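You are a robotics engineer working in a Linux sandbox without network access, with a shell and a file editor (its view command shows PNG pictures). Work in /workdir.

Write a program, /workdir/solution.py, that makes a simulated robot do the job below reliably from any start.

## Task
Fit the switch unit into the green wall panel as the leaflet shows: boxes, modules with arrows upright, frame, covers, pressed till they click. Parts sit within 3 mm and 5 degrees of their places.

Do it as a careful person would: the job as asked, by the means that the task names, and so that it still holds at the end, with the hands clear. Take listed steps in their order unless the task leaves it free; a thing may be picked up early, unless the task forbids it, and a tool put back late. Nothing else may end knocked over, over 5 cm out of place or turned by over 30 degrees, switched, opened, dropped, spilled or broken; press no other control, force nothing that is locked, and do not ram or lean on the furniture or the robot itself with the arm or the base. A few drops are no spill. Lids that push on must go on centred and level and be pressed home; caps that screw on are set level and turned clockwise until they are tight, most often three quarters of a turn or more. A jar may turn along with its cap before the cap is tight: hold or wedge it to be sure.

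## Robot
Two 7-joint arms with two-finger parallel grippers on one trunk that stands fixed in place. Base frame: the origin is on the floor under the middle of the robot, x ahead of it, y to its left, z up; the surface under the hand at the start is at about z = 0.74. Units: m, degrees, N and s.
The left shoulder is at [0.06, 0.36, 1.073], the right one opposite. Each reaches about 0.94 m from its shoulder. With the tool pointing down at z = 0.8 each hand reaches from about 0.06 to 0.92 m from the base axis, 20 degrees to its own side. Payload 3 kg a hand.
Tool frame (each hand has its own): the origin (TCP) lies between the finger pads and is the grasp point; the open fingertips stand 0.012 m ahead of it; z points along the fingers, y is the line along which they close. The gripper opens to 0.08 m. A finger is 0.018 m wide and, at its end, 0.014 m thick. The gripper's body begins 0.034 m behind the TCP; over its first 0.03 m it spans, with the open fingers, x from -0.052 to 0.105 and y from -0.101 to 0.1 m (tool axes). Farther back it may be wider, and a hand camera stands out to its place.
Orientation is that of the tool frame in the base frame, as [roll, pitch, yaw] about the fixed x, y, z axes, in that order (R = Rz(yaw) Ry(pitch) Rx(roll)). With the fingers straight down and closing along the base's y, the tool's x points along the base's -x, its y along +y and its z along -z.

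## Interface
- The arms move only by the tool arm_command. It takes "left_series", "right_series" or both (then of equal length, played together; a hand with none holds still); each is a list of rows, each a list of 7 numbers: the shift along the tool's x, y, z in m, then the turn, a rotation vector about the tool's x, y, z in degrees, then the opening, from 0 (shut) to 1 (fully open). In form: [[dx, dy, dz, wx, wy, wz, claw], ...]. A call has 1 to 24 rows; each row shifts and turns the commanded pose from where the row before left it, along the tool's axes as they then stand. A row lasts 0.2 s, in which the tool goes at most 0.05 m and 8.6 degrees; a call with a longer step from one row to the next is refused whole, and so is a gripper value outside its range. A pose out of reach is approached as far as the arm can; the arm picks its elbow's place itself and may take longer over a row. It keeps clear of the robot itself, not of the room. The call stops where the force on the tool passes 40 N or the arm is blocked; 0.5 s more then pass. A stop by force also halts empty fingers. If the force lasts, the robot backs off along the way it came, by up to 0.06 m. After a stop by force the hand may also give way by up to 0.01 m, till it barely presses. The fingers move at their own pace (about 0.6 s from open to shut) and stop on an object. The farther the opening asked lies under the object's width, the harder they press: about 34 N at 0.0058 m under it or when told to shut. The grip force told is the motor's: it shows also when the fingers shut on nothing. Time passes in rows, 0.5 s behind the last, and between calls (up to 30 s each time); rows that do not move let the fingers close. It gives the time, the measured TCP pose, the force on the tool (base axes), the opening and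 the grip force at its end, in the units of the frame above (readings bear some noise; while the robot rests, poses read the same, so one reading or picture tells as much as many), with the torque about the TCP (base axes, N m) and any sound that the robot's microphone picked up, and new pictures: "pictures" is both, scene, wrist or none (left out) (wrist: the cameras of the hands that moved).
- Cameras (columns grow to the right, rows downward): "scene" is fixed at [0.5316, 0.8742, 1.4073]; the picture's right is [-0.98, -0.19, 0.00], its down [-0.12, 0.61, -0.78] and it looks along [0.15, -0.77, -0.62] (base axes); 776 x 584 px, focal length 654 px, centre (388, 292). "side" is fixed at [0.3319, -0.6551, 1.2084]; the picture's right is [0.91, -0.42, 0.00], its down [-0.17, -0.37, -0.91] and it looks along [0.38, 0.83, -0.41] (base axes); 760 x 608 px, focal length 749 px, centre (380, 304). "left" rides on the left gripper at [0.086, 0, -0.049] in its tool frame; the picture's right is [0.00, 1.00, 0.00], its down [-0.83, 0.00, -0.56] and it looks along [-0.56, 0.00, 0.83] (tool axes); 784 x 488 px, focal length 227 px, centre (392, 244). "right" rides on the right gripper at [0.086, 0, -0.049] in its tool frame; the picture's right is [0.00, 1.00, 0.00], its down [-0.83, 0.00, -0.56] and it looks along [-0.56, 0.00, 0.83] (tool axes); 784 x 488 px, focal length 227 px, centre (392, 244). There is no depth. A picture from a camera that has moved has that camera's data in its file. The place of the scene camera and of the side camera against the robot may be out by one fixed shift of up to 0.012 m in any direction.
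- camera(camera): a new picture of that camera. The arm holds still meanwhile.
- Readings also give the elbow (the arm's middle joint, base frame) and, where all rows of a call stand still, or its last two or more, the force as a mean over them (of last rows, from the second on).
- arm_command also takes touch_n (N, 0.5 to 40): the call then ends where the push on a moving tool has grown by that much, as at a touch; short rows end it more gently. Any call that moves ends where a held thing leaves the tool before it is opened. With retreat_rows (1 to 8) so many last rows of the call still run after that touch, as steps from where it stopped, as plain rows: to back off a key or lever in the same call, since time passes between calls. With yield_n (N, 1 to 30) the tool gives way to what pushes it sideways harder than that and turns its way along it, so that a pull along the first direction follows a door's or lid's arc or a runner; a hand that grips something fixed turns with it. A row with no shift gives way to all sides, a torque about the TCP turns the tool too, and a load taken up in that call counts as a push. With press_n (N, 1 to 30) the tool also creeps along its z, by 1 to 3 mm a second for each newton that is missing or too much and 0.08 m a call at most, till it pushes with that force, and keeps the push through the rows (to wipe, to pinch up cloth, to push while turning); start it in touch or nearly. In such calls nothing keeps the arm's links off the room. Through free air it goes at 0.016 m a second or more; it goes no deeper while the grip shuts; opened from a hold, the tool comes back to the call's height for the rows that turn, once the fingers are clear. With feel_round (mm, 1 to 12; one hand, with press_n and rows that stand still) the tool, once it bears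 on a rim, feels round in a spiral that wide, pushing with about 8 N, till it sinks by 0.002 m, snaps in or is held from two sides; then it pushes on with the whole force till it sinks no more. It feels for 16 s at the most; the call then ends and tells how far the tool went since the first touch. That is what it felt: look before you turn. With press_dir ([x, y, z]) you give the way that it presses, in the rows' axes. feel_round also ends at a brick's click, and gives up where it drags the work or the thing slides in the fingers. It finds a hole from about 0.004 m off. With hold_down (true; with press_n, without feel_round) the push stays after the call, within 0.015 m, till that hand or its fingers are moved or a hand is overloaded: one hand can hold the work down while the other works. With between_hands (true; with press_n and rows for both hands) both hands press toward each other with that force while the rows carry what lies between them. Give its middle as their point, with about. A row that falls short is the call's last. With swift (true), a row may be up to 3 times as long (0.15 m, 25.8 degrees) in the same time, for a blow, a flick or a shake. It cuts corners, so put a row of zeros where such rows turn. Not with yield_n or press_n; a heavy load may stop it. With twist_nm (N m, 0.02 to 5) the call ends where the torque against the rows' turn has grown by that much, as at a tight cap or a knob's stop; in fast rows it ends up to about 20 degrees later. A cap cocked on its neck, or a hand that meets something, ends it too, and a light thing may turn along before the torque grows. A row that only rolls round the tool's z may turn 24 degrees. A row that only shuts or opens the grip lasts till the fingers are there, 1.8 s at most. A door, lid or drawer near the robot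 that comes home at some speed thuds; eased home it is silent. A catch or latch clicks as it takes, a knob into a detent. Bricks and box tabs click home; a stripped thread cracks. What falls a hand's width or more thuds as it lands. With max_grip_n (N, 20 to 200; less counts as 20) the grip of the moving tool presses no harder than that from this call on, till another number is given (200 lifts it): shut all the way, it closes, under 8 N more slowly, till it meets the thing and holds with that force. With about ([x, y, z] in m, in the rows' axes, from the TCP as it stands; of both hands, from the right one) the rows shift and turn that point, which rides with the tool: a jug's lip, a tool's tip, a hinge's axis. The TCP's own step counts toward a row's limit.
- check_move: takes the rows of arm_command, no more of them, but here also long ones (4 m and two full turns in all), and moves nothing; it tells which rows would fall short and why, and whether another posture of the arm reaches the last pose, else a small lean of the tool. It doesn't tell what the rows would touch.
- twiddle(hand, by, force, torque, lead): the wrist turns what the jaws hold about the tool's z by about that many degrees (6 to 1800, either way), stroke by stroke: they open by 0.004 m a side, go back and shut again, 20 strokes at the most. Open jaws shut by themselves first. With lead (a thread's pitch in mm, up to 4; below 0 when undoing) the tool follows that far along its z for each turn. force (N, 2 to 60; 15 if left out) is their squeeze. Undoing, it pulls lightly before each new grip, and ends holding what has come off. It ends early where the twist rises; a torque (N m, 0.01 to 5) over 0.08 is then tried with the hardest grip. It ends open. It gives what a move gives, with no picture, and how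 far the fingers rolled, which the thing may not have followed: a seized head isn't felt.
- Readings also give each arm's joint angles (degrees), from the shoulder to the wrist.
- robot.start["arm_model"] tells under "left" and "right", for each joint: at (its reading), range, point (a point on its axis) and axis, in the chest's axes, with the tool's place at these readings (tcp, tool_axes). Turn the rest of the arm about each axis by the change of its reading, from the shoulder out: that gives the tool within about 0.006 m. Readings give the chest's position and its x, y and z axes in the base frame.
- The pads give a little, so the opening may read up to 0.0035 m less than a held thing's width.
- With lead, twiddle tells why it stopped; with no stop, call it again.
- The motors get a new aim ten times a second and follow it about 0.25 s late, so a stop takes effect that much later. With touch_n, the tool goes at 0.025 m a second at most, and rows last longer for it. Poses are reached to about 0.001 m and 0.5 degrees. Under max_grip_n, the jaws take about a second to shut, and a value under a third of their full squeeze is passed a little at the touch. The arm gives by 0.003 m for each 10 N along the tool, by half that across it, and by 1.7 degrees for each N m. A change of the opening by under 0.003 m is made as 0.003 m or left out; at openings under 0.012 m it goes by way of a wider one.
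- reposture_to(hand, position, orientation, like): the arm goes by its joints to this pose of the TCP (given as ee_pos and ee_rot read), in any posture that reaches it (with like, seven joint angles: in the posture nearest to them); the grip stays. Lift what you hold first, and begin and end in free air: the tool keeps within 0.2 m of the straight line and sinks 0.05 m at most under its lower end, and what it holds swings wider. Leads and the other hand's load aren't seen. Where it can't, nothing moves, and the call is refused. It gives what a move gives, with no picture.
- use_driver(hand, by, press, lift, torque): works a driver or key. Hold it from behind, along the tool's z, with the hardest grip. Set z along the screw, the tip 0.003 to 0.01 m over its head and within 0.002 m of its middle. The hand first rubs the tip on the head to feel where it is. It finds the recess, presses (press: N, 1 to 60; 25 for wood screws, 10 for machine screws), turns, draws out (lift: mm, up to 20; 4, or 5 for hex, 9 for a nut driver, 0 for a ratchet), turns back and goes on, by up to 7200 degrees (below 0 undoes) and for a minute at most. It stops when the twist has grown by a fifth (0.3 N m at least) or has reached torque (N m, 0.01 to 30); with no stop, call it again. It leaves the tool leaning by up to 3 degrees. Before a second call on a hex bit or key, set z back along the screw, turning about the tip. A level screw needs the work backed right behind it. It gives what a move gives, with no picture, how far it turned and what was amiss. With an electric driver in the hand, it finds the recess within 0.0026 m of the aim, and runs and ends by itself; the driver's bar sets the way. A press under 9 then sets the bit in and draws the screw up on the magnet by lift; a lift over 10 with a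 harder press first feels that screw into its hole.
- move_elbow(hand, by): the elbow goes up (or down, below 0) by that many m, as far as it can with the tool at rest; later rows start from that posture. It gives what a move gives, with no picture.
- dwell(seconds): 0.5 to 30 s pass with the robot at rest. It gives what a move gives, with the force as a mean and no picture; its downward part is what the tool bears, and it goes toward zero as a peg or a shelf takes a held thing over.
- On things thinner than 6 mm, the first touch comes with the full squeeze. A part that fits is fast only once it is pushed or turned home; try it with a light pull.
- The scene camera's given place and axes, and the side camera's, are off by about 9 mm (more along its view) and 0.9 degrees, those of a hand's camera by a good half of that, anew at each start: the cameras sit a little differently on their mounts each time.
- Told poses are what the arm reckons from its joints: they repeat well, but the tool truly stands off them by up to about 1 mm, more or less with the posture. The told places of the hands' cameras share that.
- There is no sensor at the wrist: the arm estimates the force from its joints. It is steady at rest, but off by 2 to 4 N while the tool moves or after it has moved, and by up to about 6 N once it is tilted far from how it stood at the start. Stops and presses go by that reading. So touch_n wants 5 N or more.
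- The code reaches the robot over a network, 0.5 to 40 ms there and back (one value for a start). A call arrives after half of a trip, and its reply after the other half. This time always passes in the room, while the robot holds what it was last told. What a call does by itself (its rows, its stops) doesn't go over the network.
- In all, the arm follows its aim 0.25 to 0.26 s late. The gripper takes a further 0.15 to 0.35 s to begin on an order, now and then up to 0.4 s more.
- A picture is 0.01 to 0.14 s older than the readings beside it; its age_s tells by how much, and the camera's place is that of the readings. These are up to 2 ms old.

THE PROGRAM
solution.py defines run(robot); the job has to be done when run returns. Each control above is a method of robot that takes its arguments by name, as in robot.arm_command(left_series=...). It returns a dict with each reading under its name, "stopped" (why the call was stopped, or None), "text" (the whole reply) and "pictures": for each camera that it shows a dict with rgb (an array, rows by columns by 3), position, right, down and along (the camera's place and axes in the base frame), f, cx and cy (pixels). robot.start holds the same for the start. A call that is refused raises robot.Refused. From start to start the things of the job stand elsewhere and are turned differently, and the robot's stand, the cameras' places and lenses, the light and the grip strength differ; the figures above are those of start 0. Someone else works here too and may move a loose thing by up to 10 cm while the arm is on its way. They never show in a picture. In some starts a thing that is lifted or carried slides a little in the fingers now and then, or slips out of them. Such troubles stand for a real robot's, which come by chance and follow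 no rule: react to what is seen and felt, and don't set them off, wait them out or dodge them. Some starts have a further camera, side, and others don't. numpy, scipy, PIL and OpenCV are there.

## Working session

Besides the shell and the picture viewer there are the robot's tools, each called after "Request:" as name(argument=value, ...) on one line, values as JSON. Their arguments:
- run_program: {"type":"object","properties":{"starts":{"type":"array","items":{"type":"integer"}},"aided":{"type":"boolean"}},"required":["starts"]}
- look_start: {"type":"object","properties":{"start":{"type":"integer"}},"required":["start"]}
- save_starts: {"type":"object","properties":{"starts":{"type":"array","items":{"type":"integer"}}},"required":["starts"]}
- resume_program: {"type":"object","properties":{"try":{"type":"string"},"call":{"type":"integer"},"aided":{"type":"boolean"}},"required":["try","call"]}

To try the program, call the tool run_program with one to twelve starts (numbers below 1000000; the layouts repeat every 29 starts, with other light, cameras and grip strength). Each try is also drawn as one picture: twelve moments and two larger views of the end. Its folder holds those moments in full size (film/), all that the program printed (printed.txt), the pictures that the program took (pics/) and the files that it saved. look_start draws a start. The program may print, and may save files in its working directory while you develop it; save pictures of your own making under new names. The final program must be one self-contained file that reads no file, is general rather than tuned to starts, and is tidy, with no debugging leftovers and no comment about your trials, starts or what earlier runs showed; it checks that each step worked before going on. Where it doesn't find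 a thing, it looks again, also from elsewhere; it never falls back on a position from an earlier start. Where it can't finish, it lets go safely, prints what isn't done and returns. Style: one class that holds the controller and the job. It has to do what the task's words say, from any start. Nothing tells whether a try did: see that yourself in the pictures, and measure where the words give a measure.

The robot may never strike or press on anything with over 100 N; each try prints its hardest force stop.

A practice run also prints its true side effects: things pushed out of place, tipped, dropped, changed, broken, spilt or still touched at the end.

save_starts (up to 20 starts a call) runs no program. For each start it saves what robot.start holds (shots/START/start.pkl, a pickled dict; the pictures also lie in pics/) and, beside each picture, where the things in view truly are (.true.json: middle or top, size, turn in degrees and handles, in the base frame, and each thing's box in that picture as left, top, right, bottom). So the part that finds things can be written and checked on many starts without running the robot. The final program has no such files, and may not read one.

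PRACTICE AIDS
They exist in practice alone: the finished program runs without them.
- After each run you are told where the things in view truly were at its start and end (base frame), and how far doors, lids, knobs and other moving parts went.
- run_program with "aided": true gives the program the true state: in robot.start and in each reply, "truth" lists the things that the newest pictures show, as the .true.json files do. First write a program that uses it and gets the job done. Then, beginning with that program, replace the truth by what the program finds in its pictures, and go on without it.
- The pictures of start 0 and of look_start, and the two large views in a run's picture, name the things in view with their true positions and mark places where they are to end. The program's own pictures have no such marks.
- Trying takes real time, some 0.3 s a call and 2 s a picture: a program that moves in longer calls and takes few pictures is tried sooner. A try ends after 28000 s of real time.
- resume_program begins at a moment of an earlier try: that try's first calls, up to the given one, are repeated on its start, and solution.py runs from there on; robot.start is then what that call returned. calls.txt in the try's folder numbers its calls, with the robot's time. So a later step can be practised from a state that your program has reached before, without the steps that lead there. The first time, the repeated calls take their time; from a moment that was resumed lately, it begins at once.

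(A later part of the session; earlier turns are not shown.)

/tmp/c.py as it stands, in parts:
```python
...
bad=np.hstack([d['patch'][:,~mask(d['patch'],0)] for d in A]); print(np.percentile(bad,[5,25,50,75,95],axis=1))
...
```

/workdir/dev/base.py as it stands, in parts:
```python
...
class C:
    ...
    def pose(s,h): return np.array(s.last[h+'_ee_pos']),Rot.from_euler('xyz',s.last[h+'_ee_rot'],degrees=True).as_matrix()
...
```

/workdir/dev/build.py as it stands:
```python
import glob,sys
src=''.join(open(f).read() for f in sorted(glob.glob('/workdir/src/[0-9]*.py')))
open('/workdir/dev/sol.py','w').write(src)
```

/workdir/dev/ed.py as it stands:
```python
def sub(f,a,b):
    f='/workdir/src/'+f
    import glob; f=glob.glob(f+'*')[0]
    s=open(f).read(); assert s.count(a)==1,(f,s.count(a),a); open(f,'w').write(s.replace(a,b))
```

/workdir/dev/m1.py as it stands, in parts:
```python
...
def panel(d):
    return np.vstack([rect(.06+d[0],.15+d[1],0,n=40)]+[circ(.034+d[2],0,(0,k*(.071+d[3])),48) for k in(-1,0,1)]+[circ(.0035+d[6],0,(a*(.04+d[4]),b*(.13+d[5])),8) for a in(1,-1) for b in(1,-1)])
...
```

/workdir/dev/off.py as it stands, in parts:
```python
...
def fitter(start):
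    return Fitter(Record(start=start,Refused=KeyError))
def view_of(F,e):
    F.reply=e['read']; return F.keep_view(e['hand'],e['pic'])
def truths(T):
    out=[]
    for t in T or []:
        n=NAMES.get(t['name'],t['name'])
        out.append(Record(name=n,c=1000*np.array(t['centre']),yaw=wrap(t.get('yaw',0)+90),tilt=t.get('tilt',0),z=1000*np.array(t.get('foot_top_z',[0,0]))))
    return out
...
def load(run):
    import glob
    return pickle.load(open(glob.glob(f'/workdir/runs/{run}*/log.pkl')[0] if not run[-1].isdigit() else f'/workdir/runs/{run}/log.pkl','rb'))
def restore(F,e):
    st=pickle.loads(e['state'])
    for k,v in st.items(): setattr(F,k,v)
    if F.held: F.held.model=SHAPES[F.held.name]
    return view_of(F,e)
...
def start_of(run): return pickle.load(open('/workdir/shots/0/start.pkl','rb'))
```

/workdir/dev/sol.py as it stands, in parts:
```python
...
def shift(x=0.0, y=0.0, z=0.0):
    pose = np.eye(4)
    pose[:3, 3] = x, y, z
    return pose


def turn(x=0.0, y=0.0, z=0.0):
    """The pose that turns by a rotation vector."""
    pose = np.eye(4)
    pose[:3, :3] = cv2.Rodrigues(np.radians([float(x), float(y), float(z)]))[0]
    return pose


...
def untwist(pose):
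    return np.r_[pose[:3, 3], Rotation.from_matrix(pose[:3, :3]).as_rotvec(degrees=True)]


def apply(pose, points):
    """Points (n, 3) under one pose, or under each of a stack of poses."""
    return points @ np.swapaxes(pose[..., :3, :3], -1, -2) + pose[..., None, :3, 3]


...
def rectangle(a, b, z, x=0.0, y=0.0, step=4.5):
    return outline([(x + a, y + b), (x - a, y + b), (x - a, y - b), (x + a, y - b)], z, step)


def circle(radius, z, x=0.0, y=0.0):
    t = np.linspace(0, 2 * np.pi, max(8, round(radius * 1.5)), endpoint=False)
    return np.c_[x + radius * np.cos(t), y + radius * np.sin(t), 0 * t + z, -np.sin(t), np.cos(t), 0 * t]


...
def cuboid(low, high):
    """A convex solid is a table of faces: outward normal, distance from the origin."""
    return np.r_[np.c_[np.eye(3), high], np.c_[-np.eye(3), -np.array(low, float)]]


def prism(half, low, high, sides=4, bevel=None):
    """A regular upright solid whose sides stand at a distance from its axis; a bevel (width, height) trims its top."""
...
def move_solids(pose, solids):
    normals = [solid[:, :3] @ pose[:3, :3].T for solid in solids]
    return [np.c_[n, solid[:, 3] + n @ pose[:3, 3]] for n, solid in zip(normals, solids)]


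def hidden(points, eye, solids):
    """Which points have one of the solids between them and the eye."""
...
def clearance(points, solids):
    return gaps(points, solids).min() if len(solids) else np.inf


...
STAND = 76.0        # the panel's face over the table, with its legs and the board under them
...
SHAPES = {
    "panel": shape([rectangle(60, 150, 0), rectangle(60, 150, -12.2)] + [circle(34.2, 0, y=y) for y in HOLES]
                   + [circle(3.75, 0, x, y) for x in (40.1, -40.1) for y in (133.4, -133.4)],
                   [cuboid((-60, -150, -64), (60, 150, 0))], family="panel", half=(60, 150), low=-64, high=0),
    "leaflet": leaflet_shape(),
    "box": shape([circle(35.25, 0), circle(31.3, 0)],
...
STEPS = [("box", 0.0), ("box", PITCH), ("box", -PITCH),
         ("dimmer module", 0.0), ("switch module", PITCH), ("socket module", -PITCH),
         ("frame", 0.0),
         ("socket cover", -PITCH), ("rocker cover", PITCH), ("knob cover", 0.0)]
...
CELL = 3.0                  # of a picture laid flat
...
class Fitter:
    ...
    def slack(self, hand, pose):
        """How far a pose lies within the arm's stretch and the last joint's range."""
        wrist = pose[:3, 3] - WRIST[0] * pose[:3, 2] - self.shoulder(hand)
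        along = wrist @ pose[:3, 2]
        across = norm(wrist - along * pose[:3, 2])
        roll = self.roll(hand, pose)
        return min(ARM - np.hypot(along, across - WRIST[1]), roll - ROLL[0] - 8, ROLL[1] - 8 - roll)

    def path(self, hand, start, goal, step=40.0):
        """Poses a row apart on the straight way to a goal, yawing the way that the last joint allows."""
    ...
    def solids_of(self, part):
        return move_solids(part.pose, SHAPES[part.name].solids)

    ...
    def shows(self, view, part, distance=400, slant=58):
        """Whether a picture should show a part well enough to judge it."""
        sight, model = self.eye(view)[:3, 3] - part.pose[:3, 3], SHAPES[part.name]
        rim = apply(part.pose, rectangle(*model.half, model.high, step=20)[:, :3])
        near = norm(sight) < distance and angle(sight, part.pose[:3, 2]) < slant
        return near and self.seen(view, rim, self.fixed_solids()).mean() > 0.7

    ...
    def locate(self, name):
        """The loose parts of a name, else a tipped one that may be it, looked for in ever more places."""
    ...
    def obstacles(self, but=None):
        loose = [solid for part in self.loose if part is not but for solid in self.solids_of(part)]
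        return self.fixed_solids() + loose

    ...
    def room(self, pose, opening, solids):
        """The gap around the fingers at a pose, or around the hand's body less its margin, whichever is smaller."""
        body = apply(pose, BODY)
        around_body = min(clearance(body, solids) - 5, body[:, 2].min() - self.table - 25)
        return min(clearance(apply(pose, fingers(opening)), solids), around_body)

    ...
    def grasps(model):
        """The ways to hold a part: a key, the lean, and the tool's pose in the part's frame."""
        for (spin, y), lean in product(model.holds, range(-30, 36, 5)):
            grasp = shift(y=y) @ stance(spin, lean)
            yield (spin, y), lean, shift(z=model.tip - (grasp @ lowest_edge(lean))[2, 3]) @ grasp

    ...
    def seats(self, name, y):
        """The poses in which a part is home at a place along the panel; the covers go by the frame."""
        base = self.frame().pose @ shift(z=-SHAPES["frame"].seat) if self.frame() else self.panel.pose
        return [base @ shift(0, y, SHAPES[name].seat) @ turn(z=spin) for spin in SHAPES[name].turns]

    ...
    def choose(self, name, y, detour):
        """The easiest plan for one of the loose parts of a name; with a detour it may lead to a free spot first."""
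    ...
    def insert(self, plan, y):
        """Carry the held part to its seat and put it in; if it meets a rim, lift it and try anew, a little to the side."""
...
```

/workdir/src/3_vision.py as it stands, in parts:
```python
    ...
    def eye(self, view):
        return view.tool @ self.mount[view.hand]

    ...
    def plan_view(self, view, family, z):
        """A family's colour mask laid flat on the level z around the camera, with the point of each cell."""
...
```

View /workdir/view/a.png

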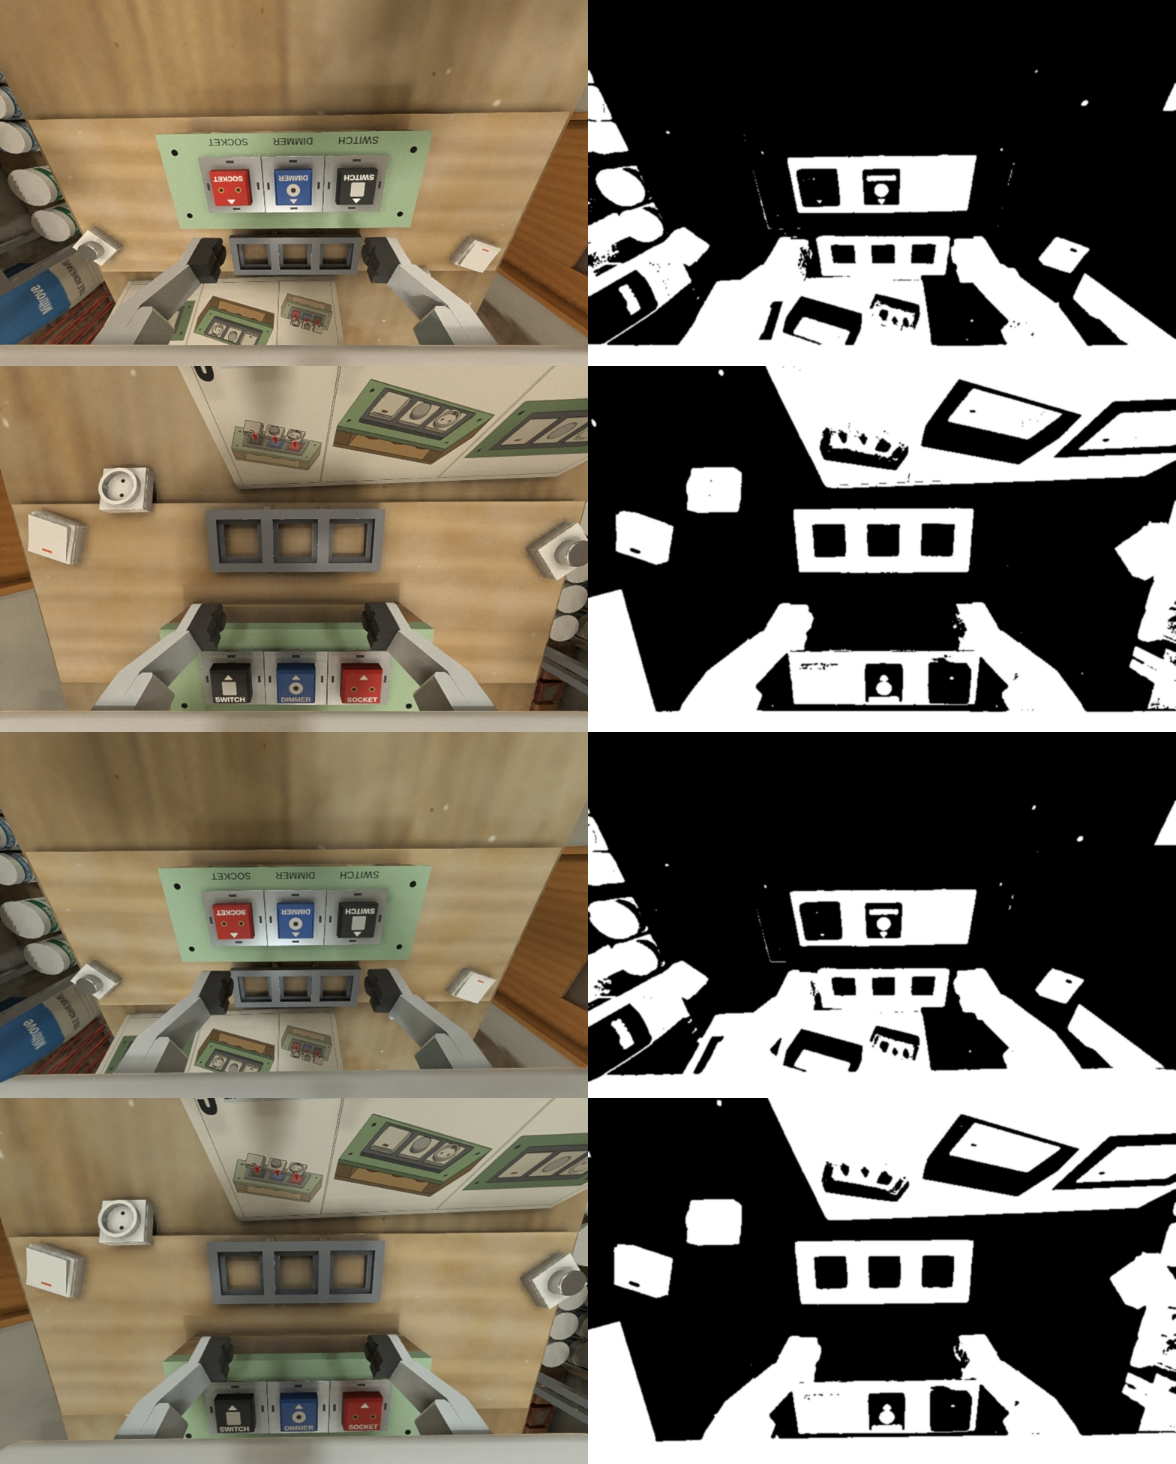

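```bash
cd /workdir && cat > dev/ranks.py <<'E'
import sys,glob; sys.path.insert(0,'/workdir/dev')
from off import *
from scipy import ndimage
out=[]
files=sorted(glob.glob('/workdir/runs/*/log.pkl'))
files=[f for f in files if int(f.split('/')[-2][:3]) in (12,15,18,38,41)][int(sys.argv[1])::2]
def blobs(F,view,family,fill):
    points, mask = F.plan_view(view, family, F.table + 35)
    if fill:
        _, labels, stats, _ = cv2.connectedComponentsWithStats((mask < 0.5).astype(np.uint8))
        mask = np.maximum(mask, stats[labels, cv2.CC_STAT_AREA] < (60 / CELL) ** 2).astype(np.float32)
    inner, outer = (cv2.GaussianBlur(mask, (0, 0), SHAPES[family].half[0] / CELL * share) for share in (0.6, 1.4))
    response = inner - outer
    peaks = (response == cv2.dilate(response, np.ones((9, 9)))) & (response > 0.1)
    points=points[peaks][np.argsort(-response[peaks])]
    around = apply(inv(F.panel.pose @ shift(-100)), points)[:, :2]
    behind = F.solids_of(F.leaflet) if F.leaflet else []
    return points[~hidden(points, F.eye(view)[:3,3], behind) & (abs(around) < (440, 520)).all(1)]
for f in files:
    L=pickle.load(open(f,'rb')); F=fitter(start_of(0))
    for i,e in enumerate(L):
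        if e['tag']!='survey' and i>1 and e['hand'] in F.wood: continue
        try: v=restore(F,e)
        except Exception as x: continue
        if F.panel is None or e['tag']!='survey': continue
        F.table=F.panel.pose[2,3]-STAND; eye=F.eye(v)[:3,3]
        for t in truths(e['truth']):
            if t.name not in SHAPES or t.name=='panel' or t.c[2]>785: continue
            m=SHAPES[t.name]; p=Record(name=t.name,pose=shift(*t.c)@turn(z=t.yaw)@shift(z=-(m.low+m.high)/2))
            if not F.shows(v,p,450,62): continue
            r=[]
            for fill in (0,1):
                b=blobs(F,v,m.family,fill); b=eye+(b-eye)*(t.c[2]-eye[2])/(b[:,2:]-eye[2])
                d=abs(apply(inv(p.pose),b))[:,:2]; ok=np.where((d<((22,85) if m.family=='frame' else (22,22))).all(1))[0]
                r.append(ok[0] if len(ok) else 99)
            out.append((m.family,*r,f.split('/')[-2],e['call'],F.leaflet is not None))
pickle.dump(out,open(f'/tmp/ranks{sys.argv[1]}.pkl','wb'))
E
(OMP_NUM_THREADS=1 python3 dev/ranks.py 0 > /tmp/f0.txt 2>&1 &); OMP_NUM_THREADS=1 timeout 570 python3 dev/ranks.py 1 > /tmp/f1.txt 2>&1; sleep 8; tail -n 3 /tmp/f0.txt /tmp/f1.txt; python3 - <<'E'
import pickle,numpy as np
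R=pickle.load(open('/tmp/ranks0.pkl','rb'))+pickle.load(open('/tmp/ranks1.pkl','rb'))
for fam in ('frame','box','module','cover'):
    r=np.array([x[1:3] for x in R if x[0]==fam])
    for k in (0,1): print(fam,k,len(r),np.bincount(r[:,k].clip(0,12),minlength=13))
print({x[3] for x in R if not x[5]})
E
```

```text
==> /tmp/f0.txt <==

==> /tmp/f1.txt <==
frame 0 149 [ 0  0  0  3 17 31 19 37 28  9  2  0  3]
frame 1 149 [58 47 22 18  1  3  0  0  0  0  0  0  0]
box 0 139 [49 40 42  0  0  0  0  0  0  0  0  0  8]
box 1 139 [57 40 34  0  0  0  0  0  0  0  0  0  8]
module 0 173 [93 48  8 11  6  4  3  0  0  0  0  0  0]
module 1 173 [101  34  10   6  14   4   4   0   0   0   0   0   0]
cover 0 395 [215 135  21   7   9   0   1   0   0   0   0   0   7]
cover 1 395 [197 129  37   6  13   3   3   0   0   0   0   0   7]
set()
```

```bash
cd /workdir && python3 - <<'E'
import sys; sys.path.insert(0,'dev')
from ed import sub
sub('3','''        points, mask = self.plan_view(view, family, self.table + 35)
        inner, outer''','''        points, mask = self.plan_view(view, family, self.table + 35)
        _, labels, facts, _ = cv2.connectedComponentsWithStats((mask < 0.5).astype(np.uint8))
        mask[facts[labels, cv2.CC_STAT_AREA] < (60 / CELL) ** 2] = 1      # windows and print count as part of a patch
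        inner, outer''')
sub('3','points[:7]','points[:8]')
E
ls -t dev | head -60; for f in dev/*plan*.py; do echo "== $f"; cat $f; done | head -90
```

```text
sol.py
ranks.py
faces.py
off.py
__pycache__
final_v1.py
sheet.py
exp1.py
wrap.py
exp4.py
t22.py
exp3.py
t25.py
exp2.py
t24.py
tracer.py
t23.py
summ.py
t10.py
t21.py
t20.py
t19.py
solution_wrapper.py
t11.py
t18.py
tr.sh
t17.py
t16.py
t6.py
t15.py
t14.py
ed.py
t13.py
t12.py
t10b.py
t9.py
t8.py
t7.py
t5.py
cal1b.pkl
t4.py
t3.py
t2.py
t1.py
build.py
m5.py
m4.py
base.py
show.py
m3.py
m2.py
cal1.pkl
m1.py
vis0.py
mos.py
== dev/*plan*.pycat: 'dev/*plan*.py': No such file or directory
```

```bash
cd /workdir && grep -l -E "\.plans\(|\.choose\(" dev/t*.py; ls shots | tr '\n' ' '; ls shots/0 shots/0/pics; python3 -c "
import json,glob
T=json.load(open(glob.glob('shots/0/pics/*scene.true.json')[0])); print(json.dumps(T)[:1500])"; for f in $(grep -l -E "\.plans\(|\.choose\(" dev/t*.py | tail -1); do cat $f; done
```

```text
dev/t10.py
dev/t10b.py
0 1 10 11 12 13 14 15 16 17 18 19 2 20 21 22 23 24 25 26 27 28 29 3 30 31 32 33 34 35 36 37 38 39 4 5 6 7 8 9 shots/0:
pics
start.pkl

shots/0/pics:
000_left.json
000_left.png
000_left.true.json
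000_right.json
000_right.png
000_right.true.json
000_scene.json
000_scene.png
000_scene.true.json
000_side.json
000_side.png
000_side.true.json
{"time_s": 0.0, "things": [{"name": "grey triple frame", "centre": [0.8, 0.15, 0.764], "size": [0.222, 0.08, 0.009], "yaw": -90.0, "tilt": 0, "foot_top_z": [0.76, 0.769], "box": [255, 267, 348, 369]}, {"name": "orange cavity box", "centre": [0.625, 0.367, 0.775], "size": [0.071, 0.071, 0.047], "yaw": -90.0, "tilt": 0, "foot_top_z": [0.752, 0.799], "box": [360, 400, 418, 467]}, {"name": "orange cavity box", "centre": [0.625, 0.47, 0.775], "size": [0.071, 0.071, 0.047], "yaw": -90.0, "tilt": 0, "foot_top_z": [0.752, 0.799], "box": [338, 467, 403, 542]}, {"name": "orange cavity box", "centre": [0.73, 0.367, 0.775], "size": [0.071, 0.071, 0.047], "yaw": -90.0, "tilt": 0, "foot_top_z": [0.752, 0.799], "box": [278, 388, 335, 453]}, {"name": "black switch module", "centre": [0.609, -0.202, 0.772], "size": [0.07, 0.07, 0.04], "yaw": -23.0, "tilt": 0, "foot_top_z": [0.752, 0.792], "box": [430, 191, 480, 222]}, {"name": "rocker cover", "centre": [0.714, 0.467, 0.761], "size": [0.055, 0.055, 0.018], "yaw": 44.0, "tilt": 0, "foot_top_z": [0.752, 0.769], "box": [265, 469, 329, 531]}, {"name": "blue dimmer module", "centre": [0.822, -0.08, 0.772], "size": [0.07, 0.07, 0.04], "yaw": -157.0, "tilt": 0, "foot_top_z": [0.752, 0.792], "box": [309, 213, 352, 245]}, {"name": "knob cover", "centre": [0.815, -0.207, 0.764], "size": [0.055, 0.055, 0.024], "yaw": 23.0, "tilt": 0, "foot_top_z": [0.752, 0.776], "box": [336, 189, 368, 212]}, {"name": "red socket module", "centre": [0.586, -0.067, 0.772]
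from off import *
import re
LEAF={}
for i in (3,5,6,11,16,17,18,21,24,25,27,28):
    S=pickle.load(open(f'/workdir/shots/{i}/start.pkl','rb')); F=fitter(S)
    import glob
    T={}
    for f in glob.glob(f'/workdir/shots/{i}/pics/*.true.json'):
        for t in truths(json.load(open(f))['things']): T[t.name,tuple(t.c)]=t
    T=list(T.values()); tp=[t for t in T if t.name=='panel'][0]
    F.panel=Record(name='panel',pose=shift(*tp.c[:2],816))
    l=[t for t in T if 'leaflet' in t.name]
    if l: F.leaflet=Record(name='leaflet',pose=shift(*l[0].c[:2],740)@turn(z=l[0].yaw)@shift(-25))
    else: F.leaflet=Record(name='leaflet',pose=shift(tp.c[0]+365,tp.c[1],740))
    for t in T:
        if t.name in SHAPES and t.name!='panel':
            m=SHAPES[t.name]; d=t.c[:2]-tp.c[:2]
            tl=turn(x=-t.tilt*np.sign(d[1])) if abs(d[1])>360 else turn(y=t.tilt*np.sign(d[0]))
            F.loose.append(Record(name=t.name,pose=shift(*t.c)@tl@turn(z=t.yaw)@shift(z=-(m.low+m.high)/2),score=1))
    out=[]; t0=time.time()
    for name,y in STEPS:
        best=[(F.plans(p,F.seats(name,y))[:1],p) for p in F.loose if p.name==name]
        ok=[(pl[0],p) for pl,p in best if pl]
        if ok:
            pl,p=min(ok,key=lambda a:a[0].cost); lean=angle(pl.grasp[:3,2],DOWN[:3,2]); out.append(f'{pl.hand[0]}{pl.key[0]:<3}/{lean:2.0f}c{pl.cost:2.0f}')
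        elif best:
            p=best[0][1]; out.append('STAGE %d  '%len(F.plans(p,list(F.spots(name,p))))); print('   ',name,untwist(p.pose),[(k,lean,round(F.slack('left',p.pose@g)),round(F.room(p.pose@g,62,F.obstacles(p)))) for k,lean,g in F.grasps(SHAPES[name]) if F.slack('left',p.pose@g)>-5 and lean%10==0])
        else: p=None; out.append('??')
        F.loose=[q for q in F.loose if q is not p]; F.fitted.append(Record(name=name,pose=F.seats(name,y)[0]))
    print(i,tp.c[:2].astype(int),'L' if l else '-',' '.join(out),'%.0fs'%(time.time()-t0))
```

```bash
cd /workdir && cat > dev/mc.py <<'E'
from off import *
import glob
def layout(i):
    T={}
    for j in (i,i+29):
      for f in glob.glob(f'/workdir/shots/{j}/pics/*.true.json'):
        for t in truths(json.load(open(f))['things']): T[t.name,tuple(t.c)]=t
    return list(T.values())
def rim(p):
    m=SHAPES[p.name]; return apply(p.pose,(circle(35.3,-1) if p.name=='box' else rectangle(*m.half,-1,step=6))[:,:3])
def flat(p):
    m=SHAPES[p.name]; return move_solids(p.pose,[prism(35.3,-200,200,24) if p.name=='box' else cuboid((-m.half[0],-m.half[1],-200),(*m.half,200))])
def world(seed):
    rng=np.random.default_rng(seed); i=seed%29
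    S=pickle.load(open(f'/workdir/shots/{i}/start.pkl','rb')); F=fitter(S); T=layout(i)
    tp=[t for t in T if t.name=='panel'][0]; px,py=tp.c[:2]
    F.panel=Record(name='panel',pose=shift(px,py,816))
    l=[t for t in T if 'leaflet' in t.name]
    F.leaflet=Record(name='leaflet',pose=shift(*l[0].c[:2],740)@turn(z=l[0].yaw)@shift(-25) if l else shift(px+345,py,740))
    def pose(n,x,y,yaw):
        on=-75<x-px<195 and abs(y-py)<365
        return shift(x,y,740+12*on+8*(n=='frame')-SHAPES[n].low)@turn(z=yaw)
    F.loose=[Record(name=t.name,pose=pose(t.name,*t.c[:2],t.yaw),score=1) for t in T if t.name in SHAPES and t.name!='panel']
    for p in F.loose:
        if p.name=='frame' or rng.random()<0.4: continue
        for _ in range(30):
            a=rng.uniform(0,6.28); r=rng.uniform(20,100)
            q=Record(name=p.name,pose=pose(p.name,p.pose[0,3]+r*np.cos(a),p.pose[1,3]+r*np.sin(a),rng.uniform(0,360)))
            so=[s for o in [F.panel,*F.loose] if o is not p for s in flat(o)]+F.solids_of(F.leaflet)
            if clearance(rim(q),so)>8 and q.pose[0,3]<px+240: p.pose=q.pose; break
    F.locate=lambda n:[p for p in F.loose if p.name==n]
    return F
def play(seed,show=False):
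    F=world(seed); out=[]; bad=[]
    for name,y in STEPS:
        ps=F.locate(name)
        if not ps: F.fitted.append(Record(name=name,pose=F.seats(name,y)[0])); continue
        try:
            pl=F.choose(name,y,True); p=pl.part
            out.append(f'{pl.hand[0]}{pl.cost:3.0f}'+('s' if pl.spot is not None else ' '))
        except Trouble:
            p=ps[0]; out.append('FAIL '); d=untwist(inv(F.panel.pose)@p.pose)
            bad.append(f'{name} rel {d[0]:.0f},{d[1]:.0f} abs {p.pose[0,3]:.0f},{p.pose[1,3]:.0f} yaw {d[5]:.0f}')
        F.loose=[q for q in F.loose if q is not p]; F.fitted.append(Record(name=name,pose=F.seats(name,y)[0]))
    print(seed,F.panel.pose[:2,3].astype(int),' '.join(out),bad or '',flush=True)
if __name__=='__main__':
    for s in eval(sys.argv[1]): play(s)
E
python3 -c "
import json,glob
for f in glob.glob('shots/0/pics/*.true.json'):
    print([(t['name'],t['centre'],t['size']) for t in json.load(open(f))['things'] if 'board' in t['name']])"
cd dev; (OMP_NUM_THREADS=1 timeout 560 python3 mc.py 'range(0,200,2)' > /tmp/f0.txt 2>&1 &); OMP_NUM_THREADS=1 timeout 560 python3 mc.py 'range(1,200,2)' > /tmp/f1.txt 2>&1; sleep 5; cat /tmp/f0.txt /tmp/f1.txt | wc -l;  cat /tmp/f0.txt /tmp/f1.txt | grep -E "FAIL|Error|File" | cut -c1-250
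```

```text
[('switch kit board', [0.71, 0.15, 0.75], [0.76, 0.28, 0.02])]
[('switch kit board', [0.71, 0.15, 0.75], [0.76, 0.28, 0.02])]
[('switch kit board', [0.71, 0.15, 0.75], [0.76, 0.28, 0.02])]
[('switch kit board', [0.71, 0.15, 0.75], [0.76, 0.28, 0.02])]
200
54 [650 150] l  0  l  0  l  0  r 26  l  3  r  3  l  0  l 45  FAIL  r  0  ['rocker cover rel 238,304 abs 888,454 yaw 159']
110 [550  50] l  0  l  0  l  0  r  1  r  2  l  2  l  0  FAIL  l  3  r  0  ['socket cover rel 148,203 abs 698,253 yaw 18']
141 [650 150] l  0  l  0  l  0  r 21  l  0  l  2  l  0  FAIL  l 20  r  0  ['socket cover rel 224,226 abs 874,376 yaw 14']
```

```bash
cd /workdir/dev && cat > /tmp/e.py <<'E'
import sys; sys.path.insert(0,'/workdir/dev')
from mc import *
for seed,nm in ((54,'rocker cover'),(110,'socket cover'),(141,'socket cover')):
    F=world(seed)
    for name,y in STEPS:
        if name==nm: break
        p=F.locate(name)[0]; F.loose=[q for q in F.loose if q is not p]; F.fitted.append(Record(name=name,pose=F.seats(name,y)[0]))
    print(seed,[(q.name,untwist(q.pose)[[0,1,2,5]].round().tolist()) for q in F.loose],'leaflet',untwist(F.leaflet.pose)[[0,1,5]])
    p=F.locate(nm)[0]; m=SHAPES[nm]
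    for spin in (0,90,180,270):
        print('  ',spin,[(lean,round(F.slack('left',p.pose@g)),round(F.room(p.pose@g,62,F.obstacles(p)))) for k,lean,g in F.grasps(m) if k[0]==spin and lean%10==0])
E
python3 /tmp/e.py; grep -n "STEPS" ../src/*.py
```

```text
54 [('rocker cover', [888.0, 454.0, 752.0, 159.0]), ('knob cover', [716.0, -212.0, 764.0, 150.0])] leaflet [995. 150.   0.]
   0 [(-30, -134, -30), (-20, -99, -11), (-10, -65, 8), (0, -34, 26), (10, -7, 21), (20, -7, 15), (30, -7, 8)]
   90 [(-30, -90, -30), (-20, -69, -11), (-10, -51, 8), (0, -34, 20), (10, -20, 9), (20, -8, 3), (30, 0, -3)]
   180 [(-30, 34, -30), (-20, 17, -11), (-10, -6, 8), (0, -34, 26), (10, -65, 21), (20, -99, 15), (30, -134, -1)]
   270 [(-30, 0, -30), (-20, -8, -11), (-10, -20, 8), (0, -34, 20), (10, -51, 21), (20, -69, 15), (30, -90, 8)]
110 [('rocker cover', [669.0, 327.0, 764.0, 158.0]), ('knob cover', [687.0, -278.0, 764.0, -41.0]), ('socket cover', [698.0, 253.0, 764.0, 18.0])] leaflet [895.  50.   0.]
   0 [(-30, 83, -18), (-20, 83, -14), (-10, 83, -10), (0, 83, -8), (10, 83, -4), (20, 83, -2), (30, 52, -1)]
   90 [(-30, -7, -18), (-20, -7, -6), (-10, -7, -4), (0, -7, -4), (10, -7, -6), (20, -7, -1), (30, -7, 6)]
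   180 [(-30, 49, -18), (-20, 49, -2), (-10, 49, -4), (0, 49, -2), (10, 49, -1), (20, 49, -2), (30, 49, -4)]
   270 [(-30, 139, -18), (-20, 139, -3), (-10, 139, -6), (0, 139, -4), (10, 135, -4), (20, 116, -6), (30, 94, -4)]
141 [('rocker cover', [866.0, 448.0, 752.0, -170.0]), ('knob cover', [708.0, -242.0, 752.0, -22.0]), ('socket cover', [874.0, 376.0, 752.0, 14.0])] leaflet [995. 150.   0.]
   0 [(-30, 59, -30), (-20, 40, -11), (-10, 15, -1), (0, -15, -1), (10, -49, 0), (20, -86, -1), (30, -124, -10)]
   90 [(-30, -47, -30), (-20, -35, -16), (-10, -24, -8), (0, -15, -2), (10, -8, 4), (20, -4, 11), (30, -3, 8)]
   180 [(-30, -124, -30), (-20, -86, -11), (-10, -49, 0), (0, -15, -1), (10, 15, -1), (20, 34, -1), (30, 34, 0)]
   270 [(-30, -3, -30), (-20, -4, -11), (-10, -8, 4), (0, -15, -2), (10, -24, -8), (20, -35, -16), (30, -47, -24)]
../src/1_head.py:264:STEPS = [("box", 0.0), ("box", PITCH), ("box", -PITCH),
../src/3_vision.py:200:        models = [SHAPES[name] for name, _ in STEPS[-3:]] if kind == "cover" else [SHAPES[kind]]
../src/3_vision.py:290:            seats = [self.seats(name, y)[0][:3, 3] for name, y in STEPS[len(self.fitted):][:1] if family in name]
../src/4_survey.py:108:        names = Counter(name for name, _ in STEPS) - Counter(part.name for part in [*self.fitted, self.held] if part)
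../src/7_run.py:99:            for name, y in STEPS:
../src/7_run.py:103:            left = ", ".join(name for name, _ in STEPS[len(self.fitted):]) or "the last check of the covers"
```

```bash
cd /workdir/dev && cat > /tmp/e.py <<'E'
import sys; sys.path.insert(0,'/workdir/dev')
from off import *
L=load('041_start4007'); F=fitter(start_of(0))
for e in L:
    if e['call']<20: view_of(F,e)
for e in L:
  if 172<=e['call']<=182:
    v=restore(F,e); F.table=F.panel.pose[2,3]-STAND
    p=[q for q in F.loose if q.name=='socket module'][0]; m=SHAPES[p.name]
    print(e['call'],untwist(p.pose),untwist(F.panel.pose),p.score)
    if e['call']<182: continue
    for spin in (0,90,180,270):
      for sk in (0,7,-7,14,-14):
        print('  ',spin,sk,[(lean,round(F.slack('left',p.pose@g)),round(F.slack('right',p.pose@g)),round(F.room(p.pose@g@turn(x=sk),50,F.obstacles(p)),1)) for k,lean,g in F.grasps(m) if k[0]==spin and lean in(-15,0,15,25,30,35)])
E
python3 /tmp/e.py; sed -n 88,101p ../runs/041_start4007/trace.txt | cut -c1-200
```

```text
175 [ 426.38 -144.94  768.     -0.09   -0.38 -129.85] [550.96 -50.54 817.05  -0.08   0.07   0.36] 0.8362607863735391
179 [ 426.38 -144.94  768.     -0.09   -0.38 -129.85] [550.59 -50.55 816.88  -0.02   0.01   0.43] 0.0
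182 [ 427.17 -145.68  767.53    0.19   -0.01 -129.72] [549.93 -49.73 816.79  -0.16  -0.03   0.36] 0.7377947125307223
   0 0 [(-15, 125, 1, np.float64(-32.8)), (0, 125, 1, np.float64(-7.5)), (15, 125, 1, np.float64(-2.6)), (25, 125, 1, np.float64(-1.3)), (30, 125, 1, np.float64(-1.1)), (35, 125, 1, np.float64(1.4))]
   0 7 [(-15, 125, 1, np.float64(-35.3)), (0, 125, 1, np.float64(-18.3)), (15, 125, 1, np.float64(-10.7)), (25, 125, 1, np.float64(-6.0)), (30, 125, 1, np.float64(-4.1)), (35, 125, 1, np.float64(-2.6))]
   0 -7 [(-15, 125, 1, np.float64(-29.9)), (0, 125, 1, np.float64(-7.3)), (15, 125, 1, np.float64(3.2)), (25, 125, 1, np.float64(7.8)), (30, 125, 1, np.float64(7.8)), (35, 125, 1, np.float64(7.0))]
   0 14 [(-15, 125, 1, np.float64(-33.2)), (0, 125, 1, np.float64(-24.4)), (15, 125, 1, np.float64(-19.8)), (25, 125, 1, np.float64(-14.5)), (30, 125, 1, np.float64(-12.3)), (35, 125, 1, np.float64(-10.4))]
   0 -14 [(-15, 125, 1, np.float64(-26.7)), (0, 125, 1, np.float64(-4.8)), (15, 125, 1, np.float64(12.6)), (25, 125, 1, np.float64(11.2)), (30, 125, 1, np.float64(8.6)), (35, 125, 1, np.float64(6.0))]
   90 0 [(-15, 97, 41, np.float64(-2.2)), (0, 97, 41, np.float64(-7.2)), (15, 97, 41, np.float64(-14.7)), (25, 86, 41, np.float64(-21.2)), (30, 67, 41, np.float64(-24.8)), (35, 48, 41, np.float64(-28.7))]
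   90 7 [(-15, 97, 41, np.float64(-14.4)), (0, 97, 41, np.float64(-19.7)), (15, 97, 41, np.float64(-26.8)), (25, 86, 41, np.float64(-32.6)), (30, 67, 41, np.float64(-35.7)), (35, 48, 41, np.float64(-35.0))]
   90 -7 [(-15, 97, 41, np.float64(5.5)), (0, 97, 41, np.float64(-0.4)), (15, 97, 41, np.float64(-7.8)), (25, 86, 41, np.float64(-13.4)), (30, 67, 41, np.float64(-17.4)), (35, 48, 41, np.float64(-21.7))]
   90 14 [(-15, 97, 41, np.float64(-22.8)), (0, 97, 41, np.float64(-32.7)), (15, 97, 41, np.float64(-34.6)), (25, 86, 41, np.float64(-29.6)), (30, 67, 41, np.float64(-27.2)), (35, 48, 41, np.float64(-30.1))]
   90 -14 [(-15, 97, 41, np.float64(14.4)), (0, 97, 41, np.float64(5.8)), (15, 97, 41, np.float64(-2.2)), (25, 86, 41, np.float64(-9.5)), (30, 67, 41, np.float64(-14.1)), (35, 48, 41, np.float64(-16.9))]
   180 0 [(-15, 7, 131, np.float64(-2.6)), (0, 7, 131, np.float64(-7.5)), (15, 7, 131, np.float64(-14.9)), (25, 7, 131, np.float64(-21.4)), (30, 7, 131, np.float64(-25.0)), (35, 7, 131, np.float64(-28.9))]
   180 7 [(-15, 7, 131, np.float64(3.2)), (0, 7, 131, np.float64(-0.5)), (15, 7, 131, np.float64(-8.2)), (25, 7, 131, np.float64(-13.5)), (30, 7, 131, np.float64(-17.5)), (35, 7, 131, np.float64(-21.8))]
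   180 -7 [(-15, 7, 131, np.float64(-10.7)), (0, 7, 131, np.float64(-18.3)), (15, 7, 131, np.float64(-25.4)), (25, 7, 131, np.float64(-31.0)), (30, 7, 131, np.float64(-31.4)), (35, 7, 131, np.float64(-31.6))]
   180 14 [(-15, 7, 131, np.float64(12.6)), (0, 7, 131, np.float64(5.7)), (15, 7, 131, np.float64(-2.2)), (25, 7, 131, np.float64(-9.5)), (30, 7, 131, np.float64(-11.5)), (35, 7, 131, np.float64(-15.2))]
   180 -14 [(-15, 7, 131, np.float64(-19.8)), (0, 7, 131, np.float64(-24.4)), (15, 7, 131, np.float64(-26.0)), (25, 7, 131, np.float64(-26.0)), (30, 7, 131, np.float64(-25.7)), (35, 7, 131, np.float64(-25.3))]
   270 0 [(-15, 35, 91, np.float64(-19.7)), (0, 35, 91, np.float64(-7.5)), (15, 35, 91, np.float64(-2.2)), (25, 35, 91, np.float64(-0.8)), (30, 35, 91, np.float64(-0.7)), (35, 35, 91, np.float64(-1.0))]
   270 7 [(-15, 35, 91, np.float64(-15.9)), (0, 35, 91, np.float64(-4.8)), (15, 35, 91, np.float64(5.5)), (25, 35, 91, np.float64(8.6)), (30, 35, 91, np.float64(9.8)), (35, 35, 91, np.float64(8.9))]
   270 -7 [(-15, 35, 91, np.float64(-26.8)), (0, 35, 91, np.float64(-19.7)), (15, 35, 91, np.float64(-14.4)), (25, 35, 91, np.float64(-12.3)), (30, 35, 91, np.float64(-11.7)), (35, 35, 91, np.float64(-10.1))]
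   270 14 [(-15, 35, 91, np.float64(-12.0)), (0, 35, 91, np.float64(-2.7)), (15, 35, 91, np.float64(14.0)), (25, 35, 91, np.float64(11.1)), (30, 35, 91, np.float64(8.5)), (35, 35, 91, np.float64(5.9))]
   270 -14 [(-15, 35, 91, np.float64(-34.6)), (0, 35, 91, np.float64(-32.7)), (15, 35, 91, np.float64(-22.8)), (25, 35, 91, np.float64(-19.0)), (30, 35, 91, np.float64(-18.0)), (35, 35, 91, np.float64(-16.9))]
Trying again: there is no way to take the socket module.
[179 437s]   seat socket module None
[179 437s] PLAN socket module -71.0 left (0, 0) lean 35 cost 96 gape 62 
[182 458s]  confirm True socket module 1.06 427.32 -145.12 767.79 yaw -129.9 tilt 0.3
[184 460s]    feel miss 0.4 -0.15 -0.30 -0.18 F [-0.6 -1.   0.4]
[186 463s]  fetched op 41.4
[187 468s]    held m0.85 in tool -8.84 0.17 12.98 | on panel -0.71 -72.08 45.90 -0.22 0.19 -0.49 | panel m0.70 550.57 -48.67 816.56 -0.12 0.01 0.24
[188 470s]    held m0.85 in tool -8.91 0.20 13.08 | on panel 0.11 -71.43 33.04 -0.15 0.22 -0.08 | panel m0.68 550.52 -48.86 816.40 -0.11 0.07 0.16
[191 473s]    feel miss 0.3 -0.00 0.16 0.25 F [-0.1 -0.9  1.6]
[192 474s]    held m0.85 in tool -8.94 0.23 13.09 | on panel 0.24 -71.14 7.44 0.28 -0.14 -0.20 | panel m0.68 550.14 -48.59 816.59 -0.17 -0.04 0.34
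[197 478s]    feel miss 1.8 -0.01 -0.30 1.74 F [ 0.5 -3.6  3.9]
      call 200 t 480.3 |  ['heard: snap']
[200 480s]    push 1 F [-2.5 -2.1 17.7] z 834.2
[203 485s]   seat socket module ('0.52 -0.46 -1.20 0.51 -0.01 0.39', 0.83)
```

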